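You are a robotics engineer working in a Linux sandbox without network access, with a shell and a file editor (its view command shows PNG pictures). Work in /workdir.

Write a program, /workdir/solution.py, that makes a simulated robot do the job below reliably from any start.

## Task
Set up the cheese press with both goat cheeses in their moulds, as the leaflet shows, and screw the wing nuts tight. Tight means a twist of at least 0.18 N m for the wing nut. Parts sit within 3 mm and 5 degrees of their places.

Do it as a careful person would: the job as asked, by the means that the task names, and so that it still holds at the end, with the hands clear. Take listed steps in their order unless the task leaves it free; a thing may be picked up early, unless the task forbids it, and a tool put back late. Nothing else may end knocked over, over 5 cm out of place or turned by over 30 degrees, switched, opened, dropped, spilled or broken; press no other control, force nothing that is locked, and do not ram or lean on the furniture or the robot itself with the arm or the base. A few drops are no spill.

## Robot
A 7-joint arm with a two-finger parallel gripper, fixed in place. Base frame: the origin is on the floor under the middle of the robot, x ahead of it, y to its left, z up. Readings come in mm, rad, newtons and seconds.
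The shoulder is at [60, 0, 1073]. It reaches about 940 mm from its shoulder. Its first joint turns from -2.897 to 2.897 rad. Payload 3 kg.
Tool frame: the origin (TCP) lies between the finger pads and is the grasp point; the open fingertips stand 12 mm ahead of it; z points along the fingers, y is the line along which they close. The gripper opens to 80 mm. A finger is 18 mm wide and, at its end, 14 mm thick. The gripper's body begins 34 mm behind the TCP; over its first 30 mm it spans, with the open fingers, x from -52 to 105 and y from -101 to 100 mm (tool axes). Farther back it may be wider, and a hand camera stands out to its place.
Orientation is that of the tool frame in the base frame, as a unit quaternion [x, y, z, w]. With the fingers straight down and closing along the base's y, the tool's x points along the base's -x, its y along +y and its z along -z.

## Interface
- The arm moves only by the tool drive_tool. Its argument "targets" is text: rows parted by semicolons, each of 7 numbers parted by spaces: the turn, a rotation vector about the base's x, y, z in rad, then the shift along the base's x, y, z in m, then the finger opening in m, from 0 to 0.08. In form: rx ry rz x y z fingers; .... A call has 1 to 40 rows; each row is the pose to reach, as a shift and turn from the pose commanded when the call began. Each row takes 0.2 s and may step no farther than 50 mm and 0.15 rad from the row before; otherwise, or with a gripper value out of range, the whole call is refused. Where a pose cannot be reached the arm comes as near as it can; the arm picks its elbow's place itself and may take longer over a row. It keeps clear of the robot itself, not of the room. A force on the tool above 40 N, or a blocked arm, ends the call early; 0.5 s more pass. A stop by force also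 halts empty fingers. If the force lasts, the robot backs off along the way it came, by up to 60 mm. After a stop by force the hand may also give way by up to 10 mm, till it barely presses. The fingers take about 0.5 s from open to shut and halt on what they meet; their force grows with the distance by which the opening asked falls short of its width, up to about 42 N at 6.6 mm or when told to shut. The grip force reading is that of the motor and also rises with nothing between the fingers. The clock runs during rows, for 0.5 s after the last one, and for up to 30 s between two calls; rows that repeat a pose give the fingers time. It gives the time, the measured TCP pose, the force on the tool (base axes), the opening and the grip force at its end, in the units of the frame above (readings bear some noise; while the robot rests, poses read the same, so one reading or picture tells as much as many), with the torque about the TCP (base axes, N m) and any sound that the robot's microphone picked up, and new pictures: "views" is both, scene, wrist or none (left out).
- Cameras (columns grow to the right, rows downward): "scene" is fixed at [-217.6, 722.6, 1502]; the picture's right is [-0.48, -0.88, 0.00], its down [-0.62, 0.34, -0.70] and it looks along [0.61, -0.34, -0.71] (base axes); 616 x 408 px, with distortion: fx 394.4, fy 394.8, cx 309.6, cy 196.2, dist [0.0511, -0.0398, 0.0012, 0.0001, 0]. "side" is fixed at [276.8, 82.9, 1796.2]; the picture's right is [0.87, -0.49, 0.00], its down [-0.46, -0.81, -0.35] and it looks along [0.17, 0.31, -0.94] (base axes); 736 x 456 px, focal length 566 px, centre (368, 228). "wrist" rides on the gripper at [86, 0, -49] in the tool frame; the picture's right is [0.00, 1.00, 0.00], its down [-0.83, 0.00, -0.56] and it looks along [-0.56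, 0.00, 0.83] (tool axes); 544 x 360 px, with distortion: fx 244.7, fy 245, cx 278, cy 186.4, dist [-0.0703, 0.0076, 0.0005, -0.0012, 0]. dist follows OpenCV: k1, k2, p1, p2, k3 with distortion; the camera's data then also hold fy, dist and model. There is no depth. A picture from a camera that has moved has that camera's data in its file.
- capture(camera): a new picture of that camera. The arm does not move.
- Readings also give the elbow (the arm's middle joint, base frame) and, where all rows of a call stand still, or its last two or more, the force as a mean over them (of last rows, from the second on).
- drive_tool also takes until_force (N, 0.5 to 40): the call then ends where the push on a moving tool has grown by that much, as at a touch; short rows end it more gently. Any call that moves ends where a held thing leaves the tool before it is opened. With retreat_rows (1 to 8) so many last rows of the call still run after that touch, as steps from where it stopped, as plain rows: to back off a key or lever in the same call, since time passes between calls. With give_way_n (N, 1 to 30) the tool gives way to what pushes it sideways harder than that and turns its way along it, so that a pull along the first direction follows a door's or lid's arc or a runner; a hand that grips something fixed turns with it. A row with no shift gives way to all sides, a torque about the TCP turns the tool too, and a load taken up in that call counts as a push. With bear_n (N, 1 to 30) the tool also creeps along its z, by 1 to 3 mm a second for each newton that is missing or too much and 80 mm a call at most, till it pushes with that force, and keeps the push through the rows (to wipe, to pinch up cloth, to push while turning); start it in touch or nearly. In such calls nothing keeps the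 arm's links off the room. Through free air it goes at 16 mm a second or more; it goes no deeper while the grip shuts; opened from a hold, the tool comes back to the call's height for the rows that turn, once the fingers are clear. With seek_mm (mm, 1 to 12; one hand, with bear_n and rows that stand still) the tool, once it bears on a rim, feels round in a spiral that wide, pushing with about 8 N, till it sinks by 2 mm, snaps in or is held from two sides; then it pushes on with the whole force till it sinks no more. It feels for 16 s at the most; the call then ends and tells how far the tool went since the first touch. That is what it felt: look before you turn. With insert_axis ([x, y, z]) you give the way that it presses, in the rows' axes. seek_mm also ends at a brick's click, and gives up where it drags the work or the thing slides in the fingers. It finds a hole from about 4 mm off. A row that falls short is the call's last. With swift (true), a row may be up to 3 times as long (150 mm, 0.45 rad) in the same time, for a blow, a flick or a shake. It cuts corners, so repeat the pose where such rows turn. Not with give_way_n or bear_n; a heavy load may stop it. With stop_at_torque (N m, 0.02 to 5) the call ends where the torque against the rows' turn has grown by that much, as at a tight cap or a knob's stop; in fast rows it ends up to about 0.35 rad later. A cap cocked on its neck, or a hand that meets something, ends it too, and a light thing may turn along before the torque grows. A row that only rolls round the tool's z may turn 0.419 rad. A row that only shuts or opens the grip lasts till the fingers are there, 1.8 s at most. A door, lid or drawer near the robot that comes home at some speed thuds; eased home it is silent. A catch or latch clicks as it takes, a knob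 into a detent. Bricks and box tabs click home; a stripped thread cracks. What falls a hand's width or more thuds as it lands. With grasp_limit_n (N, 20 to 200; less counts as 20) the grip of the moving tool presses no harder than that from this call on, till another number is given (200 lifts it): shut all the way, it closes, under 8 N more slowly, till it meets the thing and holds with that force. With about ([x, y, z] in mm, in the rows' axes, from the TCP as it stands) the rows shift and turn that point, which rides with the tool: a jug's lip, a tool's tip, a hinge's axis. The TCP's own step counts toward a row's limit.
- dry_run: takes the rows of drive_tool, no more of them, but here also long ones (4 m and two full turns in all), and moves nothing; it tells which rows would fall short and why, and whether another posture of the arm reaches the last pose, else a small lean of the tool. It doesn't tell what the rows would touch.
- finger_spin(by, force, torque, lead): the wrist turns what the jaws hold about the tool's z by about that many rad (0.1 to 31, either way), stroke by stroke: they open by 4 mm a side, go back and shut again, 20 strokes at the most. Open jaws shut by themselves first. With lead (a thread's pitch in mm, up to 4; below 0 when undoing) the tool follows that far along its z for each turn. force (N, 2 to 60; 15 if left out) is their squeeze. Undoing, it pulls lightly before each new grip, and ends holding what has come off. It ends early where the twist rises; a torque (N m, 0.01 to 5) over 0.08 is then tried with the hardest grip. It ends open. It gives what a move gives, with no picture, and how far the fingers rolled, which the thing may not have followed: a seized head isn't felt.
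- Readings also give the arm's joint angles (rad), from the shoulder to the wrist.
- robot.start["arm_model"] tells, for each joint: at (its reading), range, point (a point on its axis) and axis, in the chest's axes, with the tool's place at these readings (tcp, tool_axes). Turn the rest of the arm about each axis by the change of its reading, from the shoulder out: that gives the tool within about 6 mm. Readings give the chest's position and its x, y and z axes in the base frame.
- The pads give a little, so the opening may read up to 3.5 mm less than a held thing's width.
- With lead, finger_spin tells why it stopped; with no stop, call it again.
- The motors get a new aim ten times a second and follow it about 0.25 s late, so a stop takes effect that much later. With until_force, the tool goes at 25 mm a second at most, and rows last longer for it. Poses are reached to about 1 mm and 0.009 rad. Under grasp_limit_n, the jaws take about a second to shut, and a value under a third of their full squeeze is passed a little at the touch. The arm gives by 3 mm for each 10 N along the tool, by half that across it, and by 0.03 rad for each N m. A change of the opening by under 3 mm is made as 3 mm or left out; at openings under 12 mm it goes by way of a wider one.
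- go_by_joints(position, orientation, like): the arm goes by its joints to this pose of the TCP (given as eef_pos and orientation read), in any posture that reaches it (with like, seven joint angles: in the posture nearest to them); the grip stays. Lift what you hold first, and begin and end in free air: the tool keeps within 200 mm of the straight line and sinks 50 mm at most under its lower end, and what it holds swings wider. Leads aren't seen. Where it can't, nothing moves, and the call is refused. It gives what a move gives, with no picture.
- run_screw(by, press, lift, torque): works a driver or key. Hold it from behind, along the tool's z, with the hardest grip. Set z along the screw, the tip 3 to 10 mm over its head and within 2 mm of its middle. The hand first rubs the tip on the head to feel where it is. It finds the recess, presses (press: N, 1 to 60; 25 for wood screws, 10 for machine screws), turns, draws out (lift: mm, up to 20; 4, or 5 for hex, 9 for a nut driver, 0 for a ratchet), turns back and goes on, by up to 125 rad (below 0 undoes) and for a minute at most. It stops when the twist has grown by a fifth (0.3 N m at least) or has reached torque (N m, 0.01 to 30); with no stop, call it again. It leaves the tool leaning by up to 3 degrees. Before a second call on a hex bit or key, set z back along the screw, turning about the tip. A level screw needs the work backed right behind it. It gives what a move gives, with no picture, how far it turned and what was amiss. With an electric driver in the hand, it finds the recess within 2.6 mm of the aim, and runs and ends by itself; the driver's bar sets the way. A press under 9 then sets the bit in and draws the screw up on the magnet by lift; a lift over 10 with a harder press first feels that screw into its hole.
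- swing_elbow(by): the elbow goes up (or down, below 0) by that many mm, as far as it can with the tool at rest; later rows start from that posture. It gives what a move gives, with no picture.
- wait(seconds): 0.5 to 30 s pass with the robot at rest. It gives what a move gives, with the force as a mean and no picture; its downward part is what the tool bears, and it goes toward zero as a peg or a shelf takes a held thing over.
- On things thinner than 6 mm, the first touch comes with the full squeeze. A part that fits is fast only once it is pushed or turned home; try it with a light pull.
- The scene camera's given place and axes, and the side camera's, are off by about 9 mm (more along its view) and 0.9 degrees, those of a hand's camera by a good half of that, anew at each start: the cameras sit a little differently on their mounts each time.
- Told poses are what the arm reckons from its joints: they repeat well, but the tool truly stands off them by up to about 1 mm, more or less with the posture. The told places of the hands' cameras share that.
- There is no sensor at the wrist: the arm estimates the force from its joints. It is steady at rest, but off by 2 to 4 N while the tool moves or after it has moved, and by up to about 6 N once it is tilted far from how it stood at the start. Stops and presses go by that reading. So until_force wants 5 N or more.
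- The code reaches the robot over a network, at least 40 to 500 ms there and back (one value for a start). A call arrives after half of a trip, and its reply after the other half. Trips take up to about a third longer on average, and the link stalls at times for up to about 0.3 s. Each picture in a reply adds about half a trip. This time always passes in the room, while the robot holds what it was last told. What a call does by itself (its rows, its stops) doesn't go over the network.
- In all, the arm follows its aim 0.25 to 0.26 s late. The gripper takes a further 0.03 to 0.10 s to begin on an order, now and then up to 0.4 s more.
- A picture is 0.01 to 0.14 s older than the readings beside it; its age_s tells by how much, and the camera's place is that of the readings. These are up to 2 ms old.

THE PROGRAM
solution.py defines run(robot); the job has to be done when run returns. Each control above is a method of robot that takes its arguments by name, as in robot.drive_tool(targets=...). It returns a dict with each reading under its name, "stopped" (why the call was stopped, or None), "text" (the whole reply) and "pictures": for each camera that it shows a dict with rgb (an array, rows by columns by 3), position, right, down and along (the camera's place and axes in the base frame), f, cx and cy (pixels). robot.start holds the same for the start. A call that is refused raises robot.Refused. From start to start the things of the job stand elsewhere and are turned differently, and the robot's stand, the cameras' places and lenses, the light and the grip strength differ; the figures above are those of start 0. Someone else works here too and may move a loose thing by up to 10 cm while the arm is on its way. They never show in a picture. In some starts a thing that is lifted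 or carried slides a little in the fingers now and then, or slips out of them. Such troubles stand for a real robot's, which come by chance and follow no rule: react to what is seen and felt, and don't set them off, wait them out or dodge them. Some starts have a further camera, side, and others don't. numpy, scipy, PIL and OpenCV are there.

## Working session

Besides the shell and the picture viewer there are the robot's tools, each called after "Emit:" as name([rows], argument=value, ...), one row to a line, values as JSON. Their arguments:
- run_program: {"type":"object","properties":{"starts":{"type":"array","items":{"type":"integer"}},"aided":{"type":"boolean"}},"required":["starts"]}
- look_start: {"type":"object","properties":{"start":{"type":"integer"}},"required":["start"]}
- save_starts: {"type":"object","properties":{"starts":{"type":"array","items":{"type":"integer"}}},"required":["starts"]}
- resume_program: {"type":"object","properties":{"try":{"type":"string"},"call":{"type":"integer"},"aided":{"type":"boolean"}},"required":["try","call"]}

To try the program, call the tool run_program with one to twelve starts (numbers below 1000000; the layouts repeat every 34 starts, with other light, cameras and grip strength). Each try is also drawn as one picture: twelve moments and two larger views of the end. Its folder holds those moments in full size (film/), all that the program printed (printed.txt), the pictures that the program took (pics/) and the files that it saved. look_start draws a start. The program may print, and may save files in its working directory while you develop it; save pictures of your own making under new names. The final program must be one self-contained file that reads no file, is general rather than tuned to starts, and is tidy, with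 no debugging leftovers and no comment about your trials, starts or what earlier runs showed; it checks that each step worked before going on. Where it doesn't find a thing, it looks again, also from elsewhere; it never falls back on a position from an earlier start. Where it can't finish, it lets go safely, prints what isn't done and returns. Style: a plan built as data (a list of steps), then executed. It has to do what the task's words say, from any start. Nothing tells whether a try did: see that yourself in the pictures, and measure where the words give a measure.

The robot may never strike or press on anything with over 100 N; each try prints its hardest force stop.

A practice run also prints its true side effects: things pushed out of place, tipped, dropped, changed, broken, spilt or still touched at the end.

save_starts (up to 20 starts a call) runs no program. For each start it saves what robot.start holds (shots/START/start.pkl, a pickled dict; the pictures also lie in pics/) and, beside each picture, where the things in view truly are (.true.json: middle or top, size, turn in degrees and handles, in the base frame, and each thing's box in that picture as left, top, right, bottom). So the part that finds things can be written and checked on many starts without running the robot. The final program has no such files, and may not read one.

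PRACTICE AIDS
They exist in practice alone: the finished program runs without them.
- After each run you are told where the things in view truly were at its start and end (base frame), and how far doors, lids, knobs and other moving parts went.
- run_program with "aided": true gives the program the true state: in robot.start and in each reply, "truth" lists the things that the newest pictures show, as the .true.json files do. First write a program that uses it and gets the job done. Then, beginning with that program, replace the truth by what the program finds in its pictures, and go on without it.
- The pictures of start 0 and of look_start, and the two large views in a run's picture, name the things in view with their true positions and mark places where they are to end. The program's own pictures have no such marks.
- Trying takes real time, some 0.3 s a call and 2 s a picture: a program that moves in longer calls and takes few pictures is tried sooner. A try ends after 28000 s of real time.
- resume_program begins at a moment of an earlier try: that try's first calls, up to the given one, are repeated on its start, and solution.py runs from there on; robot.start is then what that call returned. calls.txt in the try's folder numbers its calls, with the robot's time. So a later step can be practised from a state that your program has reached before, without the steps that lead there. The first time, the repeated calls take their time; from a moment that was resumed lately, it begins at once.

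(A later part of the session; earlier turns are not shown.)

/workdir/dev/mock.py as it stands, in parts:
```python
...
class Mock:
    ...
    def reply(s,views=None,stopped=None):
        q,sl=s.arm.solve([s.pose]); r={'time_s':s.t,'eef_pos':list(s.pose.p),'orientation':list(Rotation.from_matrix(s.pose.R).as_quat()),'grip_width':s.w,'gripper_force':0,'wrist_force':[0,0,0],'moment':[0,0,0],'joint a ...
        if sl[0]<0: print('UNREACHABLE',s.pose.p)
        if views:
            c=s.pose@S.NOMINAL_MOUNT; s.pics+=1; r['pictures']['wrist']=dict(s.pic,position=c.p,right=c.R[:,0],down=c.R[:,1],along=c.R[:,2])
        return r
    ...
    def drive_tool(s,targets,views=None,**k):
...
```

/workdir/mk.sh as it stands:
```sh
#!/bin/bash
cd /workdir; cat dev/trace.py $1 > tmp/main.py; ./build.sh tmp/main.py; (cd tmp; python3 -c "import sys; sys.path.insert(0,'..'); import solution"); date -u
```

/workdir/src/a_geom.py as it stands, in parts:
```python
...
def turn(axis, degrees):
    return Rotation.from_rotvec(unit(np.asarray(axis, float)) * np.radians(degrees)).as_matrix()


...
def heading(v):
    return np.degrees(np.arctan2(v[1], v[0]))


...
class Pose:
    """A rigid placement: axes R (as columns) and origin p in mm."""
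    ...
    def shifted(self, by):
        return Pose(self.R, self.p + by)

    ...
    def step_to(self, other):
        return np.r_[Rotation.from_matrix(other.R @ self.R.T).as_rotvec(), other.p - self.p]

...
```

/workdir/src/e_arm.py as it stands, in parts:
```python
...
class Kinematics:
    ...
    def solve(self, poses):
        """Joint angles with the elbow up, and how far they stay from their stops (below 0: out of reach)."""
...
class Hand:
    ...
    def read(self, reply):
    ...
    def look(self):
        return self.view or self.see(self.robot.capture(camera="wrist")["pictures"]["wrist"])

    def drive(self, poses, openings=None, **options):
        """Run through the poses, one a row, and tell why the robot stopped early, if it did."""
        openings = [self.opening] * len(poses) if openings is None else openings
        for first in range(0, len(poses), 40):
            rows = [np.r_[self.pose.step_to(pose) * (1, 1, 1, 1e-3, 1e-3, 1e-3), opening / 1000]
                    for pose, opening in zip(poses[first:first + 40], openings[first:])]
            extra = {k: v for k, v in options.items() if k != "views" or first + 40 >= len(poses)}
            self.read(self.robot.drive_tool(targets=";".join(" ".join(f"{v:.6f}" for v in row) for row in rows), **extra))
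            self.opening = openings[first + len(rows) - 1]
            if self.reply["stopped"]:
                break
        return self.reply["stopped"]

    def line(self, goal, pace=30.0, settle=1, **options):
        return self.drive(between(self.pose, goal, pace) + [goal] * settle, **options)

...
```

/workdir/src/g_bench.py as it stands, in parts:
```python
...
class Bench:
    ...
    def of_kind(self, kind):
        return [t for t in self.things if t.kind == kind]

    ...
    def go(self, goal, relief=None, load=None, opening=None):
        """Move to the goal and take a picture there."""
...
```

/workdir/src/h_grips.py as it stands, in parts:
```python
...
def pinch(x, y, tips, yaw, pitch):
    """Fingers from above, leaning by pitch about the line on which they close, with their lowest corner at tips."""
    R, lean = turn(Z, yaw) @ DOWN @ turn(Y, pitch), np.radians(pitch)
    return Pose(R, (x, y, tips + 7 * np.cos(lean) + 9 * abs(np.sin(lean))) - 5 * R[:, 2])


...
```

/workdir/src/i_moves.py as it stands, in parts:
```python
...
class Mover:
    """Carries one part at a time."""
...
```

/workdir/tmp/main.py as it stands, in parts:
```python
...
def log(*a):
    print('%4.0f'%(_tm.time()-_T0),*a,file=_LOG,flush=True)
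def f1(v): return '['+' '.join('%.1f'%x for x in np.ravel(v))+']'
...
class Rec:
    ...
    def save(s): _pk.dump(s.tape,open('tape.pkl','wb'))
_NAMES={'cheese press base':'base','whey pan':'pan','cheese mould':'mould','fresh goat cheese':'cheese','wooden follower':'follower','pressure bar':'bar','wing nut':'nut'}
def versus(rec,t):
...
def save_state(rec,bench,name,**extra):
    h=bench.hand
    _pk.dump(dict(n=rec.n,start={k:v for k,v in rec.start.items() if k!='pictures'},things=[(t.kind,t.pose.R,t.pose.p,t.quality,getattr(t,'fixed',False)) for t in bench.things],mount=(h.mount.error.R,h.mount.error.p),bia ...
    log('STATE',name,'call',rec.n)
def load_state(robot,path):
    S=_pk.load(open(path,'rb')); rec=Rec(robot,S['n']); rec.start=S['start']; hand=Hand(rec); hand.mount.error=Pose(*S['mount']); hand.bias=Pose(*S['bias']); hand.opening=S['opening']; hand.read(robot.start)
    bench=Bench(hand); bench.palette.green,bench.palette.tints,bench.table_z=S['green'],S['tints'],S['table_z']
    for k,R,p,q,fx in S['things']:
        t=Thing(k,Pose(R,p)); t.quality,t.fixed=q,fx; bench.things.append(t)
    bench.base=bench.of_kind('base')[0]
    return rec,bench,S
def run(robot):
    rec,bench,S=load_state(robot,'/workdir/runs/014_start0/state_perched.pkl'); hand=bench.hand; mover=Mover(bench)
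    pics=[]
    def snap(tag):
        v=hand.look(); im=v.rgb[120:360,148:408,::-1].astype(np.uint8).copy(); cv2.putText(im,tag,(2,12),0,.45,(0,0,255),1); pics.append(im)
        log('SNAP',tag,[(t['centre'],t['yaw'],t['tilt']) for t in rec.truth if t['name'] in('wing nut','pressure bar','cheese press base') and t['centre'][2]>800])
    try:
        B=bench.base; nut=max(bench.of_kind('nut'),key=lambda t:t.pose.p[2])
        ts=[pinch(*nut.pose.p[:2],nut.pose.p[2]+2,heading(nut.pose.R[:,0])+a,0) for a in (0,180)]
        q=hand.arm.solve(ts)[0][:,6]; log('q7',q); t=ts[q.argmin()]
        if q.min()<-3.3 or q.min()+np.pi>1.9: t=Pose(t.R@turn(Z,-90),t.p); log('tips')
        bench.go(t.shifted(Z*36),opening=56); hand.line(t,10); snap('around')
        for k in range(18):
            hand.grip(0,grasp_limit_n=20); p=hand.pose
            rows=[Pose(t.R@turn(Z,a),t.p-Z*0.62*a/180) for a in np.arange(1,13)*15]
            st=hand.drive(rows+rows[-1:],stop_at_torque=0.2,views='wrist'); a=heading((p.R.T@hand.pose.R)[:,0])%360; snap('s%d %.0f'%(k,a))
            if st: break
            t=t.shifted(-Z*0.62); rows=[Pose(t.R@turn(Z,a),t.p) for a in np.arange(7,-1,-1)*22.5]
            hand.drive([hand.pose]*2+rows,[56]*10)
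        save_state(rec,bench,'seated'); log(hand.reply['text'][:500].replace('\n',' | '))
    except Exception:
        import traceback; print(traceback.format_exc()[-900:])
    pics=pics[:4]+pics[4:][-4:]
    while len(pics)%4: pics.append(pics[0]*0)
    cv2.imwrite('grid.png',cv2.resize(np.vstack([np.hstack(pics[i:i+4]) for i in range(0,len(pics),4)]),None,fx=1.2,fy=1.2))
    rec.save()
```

View /workdir/runs/015_start0/grid.png

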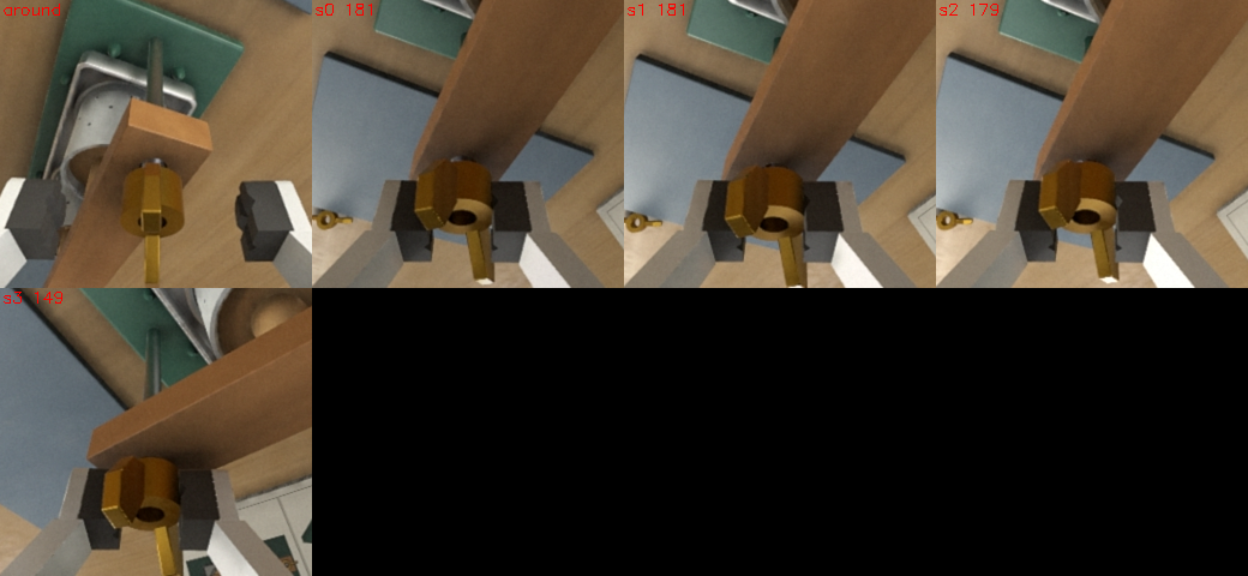

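```bash
cd /workdir && python3 - <<'E'
p='src/e_arm.py'; s=open(p).read()
old=s[s.index("    def drive(self"):s.index("    def line(self")]
new='''    def drive(self, poses, openings=None, origin=None, **options):
        """Run through the poses, one a row, and tell why the robot stopped early, if it did.

        origin is the pose last asked for, where a load keeps the tool off it."""
        openings = [self.opening] * len(poses) if openings is None else openings
        for first in range(0, len(poses), 40):
            start = origin if origin and not first else self.pose
            rows = [np.r_[start.step_to(pose) * (1, 1, 1, 1e-3, 1e-3, 1e-3), opening / 1000]
                    for pose, opening in zip(poses[first:first + 40], openings[first:])]
            extra = {k: v for k, v in options.items() if k != "views" or first + 40 >= len(poses)}
            self.read(self.robot.drive_tool(targets=";".join(" ".join(f"{v:.6f}" for v in row) for row in rows), **extra))
            self.opening = openings[first + len(rows) - 1]
            if self.reply["stopped"]:
                break
        return self.reply["stopped"]

'''
s=s.replace(old,new); open(p,'w').write(s)
E
cat > dev/exp6.py <<'E'
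def run(robot):
    rec,bench,S=load_state(robot,'/workdir/runs/014_start0/state_perched.pkl'); hand=bench.hand; mover=Mover(bench)
    pics=[]
    def snap(tag):
        v=hand.look(); im=v.rgb[120:360,148:408,::-1].astype(np.uint8).copy(); cv2.putText(im,tag,(2,12),0,.45,(0,0,255),1); pics.append(im)
        log('SNAP',tag,'M'+f1(np.array(hand.reply['moment'])*100),[(t['centre'],t['yaw'],t['tilt']) for t in rec.truth if t['name'] in('wing nut','pressure bar') and t['centre'][2]>800])
    try:
        B=bench.base; nut=max(bench.of_kind('nut'),key=lambda t:t.pose.p[2])
        ts=[pinch(*nut.pose.p[:2],nut.pose.p[2]+2,heading(nut.pose.R[:,0])+a,0) for a in (0,180)]
        q=hand.arm.solve(ts)[0][:,6]; log('q7',q); t=ts[q.argmin()]
        bench.go(t.shifted(Z*36),opening=56); hand.line(t,10); snap('around')
        for k in range(18):
            hand.drive([t,t,t,t],[56,56,0,0],grasp_limit_n=200); log('M0',f1(np.array(hand.reply['moment'])*100),f1(hand.force))
            rows=[Pose(t.R@turn(Z,a),t.p-Z*0.75*a/180) for a in np.arange(1,13)*15]
            st=hand.drive(rows+rows[-1:],origin=t,stop_at_torque=0.45,views='wrist'); a=heading((t.R.T@hand.pose.R)[:,0])%360; snap('s%d %.0f'%(k,a))
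            if st: break
            t=t.shifted(-Z*0.75); back=[Pose(t.R@turn(Z,a),t.p) for a in np.arange(7,-1,-1)*22.5]
            hand.drive(rows[-1:]*2+back,[56]*10,origin=rows[-1])
        save_state(rec,bench,'seated'); p=last=hand.pose
        for k in range(1,16):
            g=Pose(p.R@turn(Z,6*k),p.p); hand.drive([g]*3,origin=last,views='wrist'); last=g; snap('+%d %.1f'%(6*k,heading((p.R.T@hand.pose.R)[:,0])))
            if abs(hand.reply['moment'][2])>1.6 or hand.joints[6]>2: break
    except Exception:
        import traceback; print(traceback.format_exc()[-900:])
    pics=pics[::max(1,len(pics)//7)][:7]+pics[-1:]
    while len(pics)%4: pics.append(pics[0]*0)
    cv2.imwrite('grid.png',cv2.resize(np.vstack([np.hstack(pics[i:i+4]) for i in range(0,len(pics),4)]),None,fx=1.2,fy=1.2))
    rec.save()
E
./mk.sh dev/exp6.py && python3 dev/mock.py /workdir/runs/014_start0 -1
```

```text
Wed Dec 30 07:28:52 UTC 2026
mock done 165.8000000000001 35 1.0169639587402344
```

Emit:
resume_program(try="014_start0", call=142, aided=true)

```text
start 0: the program ran to its end; ended at 601 s after 58 calls; force stops 0; side effects: cp nut0 is still touched; picture: runs/016_start0/film.png
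truly, at the start (base frame, mm): cheese press base middle [511.0, 395.0, 802.0], turned -42.0 degrees; whey pan middle [197.0, 634.0, 757.0], turned -74.0 degrees; cheese mould middle [337.0, 665.0, 775.0], turned -127.0 degrees; fresh goat cheese middle [634.0, 223.0, 765.0], turned -45.0 degrees; wooden follower middle [827.0, 294.0, 768.0], turned 76.0 degrees; cheese mould middle [412.0, 576.0, 775.0], turned -87.0 degrees; fresh goat cheese middle [697.0, 160.0, 765.0], turned -45.0 degrees; wooden follower middle [745.0, 351.0, 768.0], turned 27.0 degrees; pressure bar middle [411.0, 701.0, 763.0], turned -45.0 degrees; wing nut middle [692.0, 285.0, 757.0], turned 172.0 degrees; wing nut middle [742.0, 114.0, 749.0], turned 64.0 degrees
truly, at the end (base frame, mm): cheese press base middle [511.0, 395.0, 802.0], turned -42.0 degrees; whey pan middle [511.0, 396.0, 764.0], turned -42.0 degrees; cheese mould middle [543.0, 368.0, 786.0], turned -43.0 degrees; wooden follower middle [542.0, 369.0, 817.0], turned 164.0 degrees; cheese mould middle [480.0, 424.0, 786.0], turned 123.0 degrees; wooden follower middle [481.0, 425.0, 817.0], turned -177.0 degrees; pressure bar middle [511.0, 394.0, 849.0], turned 138.0 degrees; wing nut middle [587.0, 326.0, 859.0], turned -143.0 degrees; wing nut middle [742.0, 113.0, 748.0], turned 65.0 degrees; curd board middle [718.0, 244.0, 744.0], turned -45.0 degrees; cheese press leaflet middle [749.0, 605.0, 873.0], turned -47.0 degrees; mould board middle [344.0, 634.0, 748.0], turned -45.0 degrees
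```

```bash
cd /workdir && grep -v 'grasp_limit\|drive 10\|drive 3 ' runs/016_start0/log.txt | sed "s/'stop_at_torque': 0.45, 'views': 'wrist'//; s/\.0\b//g" | cut -c1-150
```

```text
   5 q7 [ 0.89559015 -2.24672201]
   7 #143 drive 9 {'views': 'wrist'} t439 [586.8 326.5 908.9] F[0.5 -1.9 0.6] M0.07 w55.6 g0 q3 0.61 q7 -2.00 
   9 #144 drive 5  t441 [588.1 326.7 873] F[0.9 -1 1.2] M0.19 w55.6 g0 q3 0.57 q7 -1.97 
   9 SNAP around M[8 17 19] [([511, 395, 844], 138, 0), ([587, 327, 870], 161, 0)]
  13 M0 [13 27 10] [-1 -4 1.5]
  20 #147 drive 13 {} t448 [586.8 326.6 872.5] F[-3.9 -3.9 -0.3] M0.02 w18 g41.8 q3 0.03 q7 0.90 
  20 SNAP s0 180 M[15 16 2] [([511, 395, 844], 138, 0), ([587, 327, 869], -20, 0)]
  27 M0 [8 29 -4] [1.3 -3.6 0.4]
  34 #150 drive 13 {} t457 [585.6 327.2 871.3] F[-5.7 -4.1 2] M0.03 w18 g41.9 q3 0.02 q7 0.91 
  34 SNAP s1 180 M[10 25 3] [([511, 395, 844], 138, 0), ([587, 327, 868], 160, 0)]
  40 M0 [6 27 -7] [2.3 -2.9 -0.1]
  47 #153 drive 13 {} t466 [586.3 326.8 870.2] F[-2.3 -4.6 0.4] M0.04 w18 g41.8 q3 0.03 q7 0.91 
  47 SNAP s2 181 M[1 22 4] [([511, 395, 844], 138, 0), ([587, 327, 868], -20, 0)]
  53 M0 [8 27 8] [1 -2.3 1.8]
  60 #156 drive 13 {} t475 [586.1 327.2 869.9] F[-6.3 -3.4 2.3] M0.05 w18 g41.3 q3 0.03 q7 0.92 
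  60 SNAP s3 181 M[-1 30 5] [([511, 395, 844], 138, 0), ([587, 327, 867], 160, 0)]
  66 M0 [14 25 4] [0.3 -3.5 0]
  73 #159 drive 13 {} t484 [587.1 326.5 869] F[-1.6 -3.6 0.7] M0.07 w18 g42.1 q3 0.02 q7 0.92 
  73 SNAP s4 181 M[7 14 7] [([511, 395, 844], 138, 0), ([587, 327, 866], -21, 0)]
  80 M0 [18 34 -5] [2.3 -0.6 0.2]
  88 #162 drive 13 {} t492 [586.9 326.8 868.7] F[-2 0.4 -1.1] M-0.02 w18 g42.5 q3 0.03 q7 0.92 
  88 SNAP s5 181 M[1 21 -2] [([511, 395, 844], 138, 0), ([587, 327, 866], 159, 0)]
  94 M0 [21 5 13] [-3 -0.9 -0.7]
 102 #165 drive 13 {} t501 [587.5 326.7 868.3] F[2.7 -2 0.9] M-0.01 w18 g41.8 q3 0.03 q7 0.91 
 102 SNAP s6 180 M[10 6 -1] [([511, 395, 844], 138, 0), ([587, 327, 865], -22, 0)]
 107 M0 [18 37 14] [1.3 -1.5 -0.3]
 114 #168 drive 13 {} t510 [586.7 326.7 867.1] F[-1.6 -0.2 0.3] M-0.14 w18 g42.6 q3 0.02 q7 0.92 
 114 SNAP s7 180 M[16 12 -14] [([511, 395, 844], 138, 0), ([587, 327, 865], 158, 0)]
 120 M0 [3 25 2] [1.3 -2 0.2]
 127 #171 drive 13 {} t518 [586.6 327 866] F[-4.3 -2.5 0.4] M-0.12 w18 g41.6 q3 0.02 q7 0.93 
 127 SNAP s8 181 M[15 2 -12] [([511, 395, 844], 138, 0), ([587, 327, 864], -22, 0)]
 133 M0 [-1 45 -3] [1.9 -0.8 -1.5]
 140 #174 drive 13 {} t527 [586.3 327 866] F[-5 -3.6 1.4] M0.11 w18 g42.1 q3 0.02 q7 0.93 
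 140 SNAP s9 181 M[15 19 11] [([511, 395, 844], 138, 0), ([587, 327, 863], 157, 0)]
 147 M0 [23 21 -3] [2 -0.2 0.4]
 156 #177 drive 13 {} t536 [586.2 326.8 864.2] F[-1.7 -1.1 -0.9] M0.06 w18 g41.9 q3 0.03 q7 0.92 
 156 SNAP s10 181 M[31 25 6] [([511, 394, 844], 139, 0), ([587, 327, 863], -24, 0)]
 162 M0 [22 25 -5] [1.1 -3.8 -0.5]
 173 #180 drive 13 {} t545 [585.7 327.1 863.9] F[-4.5 -3.9 1.9] M-0.02 w18 g42 q3 0.02 q7 0.92 
 173 SNAP s11 181 M[18 25 -2] [([511, 394, 845], 139, 1), ([587, 327, 862], 156, 0)]
 182 M0 [10 12 13] [0.1 -2.5 -0.5]
 195 #183 drive 13 {} t554 [586.6 326.6 862.6] F[-1.4 -0.9 0.2] M0.06 w18 g41.5 q3 0.02 q7 0.92 
 195 SNAP s12 181 M[30 47 6] [([511, 394, 846], 139, 2), ([587, 327, 861], -25, 0)]
 202 M0 [9 33 14] [2.1 -2.4 -1]
 213 #186 drive 13 {} t563 [587.7 326.5 863.1] F[3.2 -3.2 0.1] M-0.01 w17.9 g42.3 q3 0.02 q7 0.93 
 213 SNAP s13 181 M[24 19 -1] [([510, 394, 846], 138, 3), ([587, 327, 861], 154, 0)]
 220 M0 [16 20 2] [1.2 -0.6 -0.7]
 230 #189 drive 13 {} t572 [586.9 326.5 862.1] F[1.9 -1.5 -1.4] M0.05 w17.9 g41.8 q3 0.02 q7 0.92 
 230 SNAP s14 181 M[25 49 5] [([510, 394, 847], 138, 4), ([587, 327, 860], -27, 0)]
 237 M0 [25 27 -4] [3.1 -1.4 0.4]
 246 #192 drive 13 {} t580 [586.4 327 861.7] F[-2.1 -4.1 3.1] M-0.07 w17.9 g42.2 q3 0.02 q7 0.92 
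 246 SNAP s15 180 M[10 32 -7] [([511, 394, 848], 138, 4), ([587, 327, 860], 153, 0)]
 255 M0 [13 23 1] [2 -0.6 -0.5]
 265 #195 drive 13 {} t589 [586.6 326.8 861] F[-3.4 -0.3 1.5] M0.09 w17.9 g42.2 q3 0.02 q7 0.92 
 265 SNAP s16 181 M[11 27 9] [([511, 394, 848], 138, 5), ([587, 327, 859], -28, 0)]
 275 M0 [12 29 13] [3.2 -1.7 3]
 284 #198 drive 13 {} t598 [586.8 326.2 860.4] F[-2.2 -2.9 0.2] M0.00 w17.9 g41.6 q3 0.09 q7 0.56 stopped in row 12: the torque grew by the amount ask
 285 SNAP s17 158 M[32 24 0] [([511, 394, 849], 138, 6), ([587, 326, 859], -142, 0)]
 285 STATE seated call 198
 289 SNAP +6 3.9 M[8 4 150] [([511, 394, 849], 138, 6), ([587, 326, 859], -143, 0)]
 294 SNAP +12 9.1 M[8 28 207] [([511, 394, 849], 138, 6), ([587, 326, 859], -143, 0)]
```

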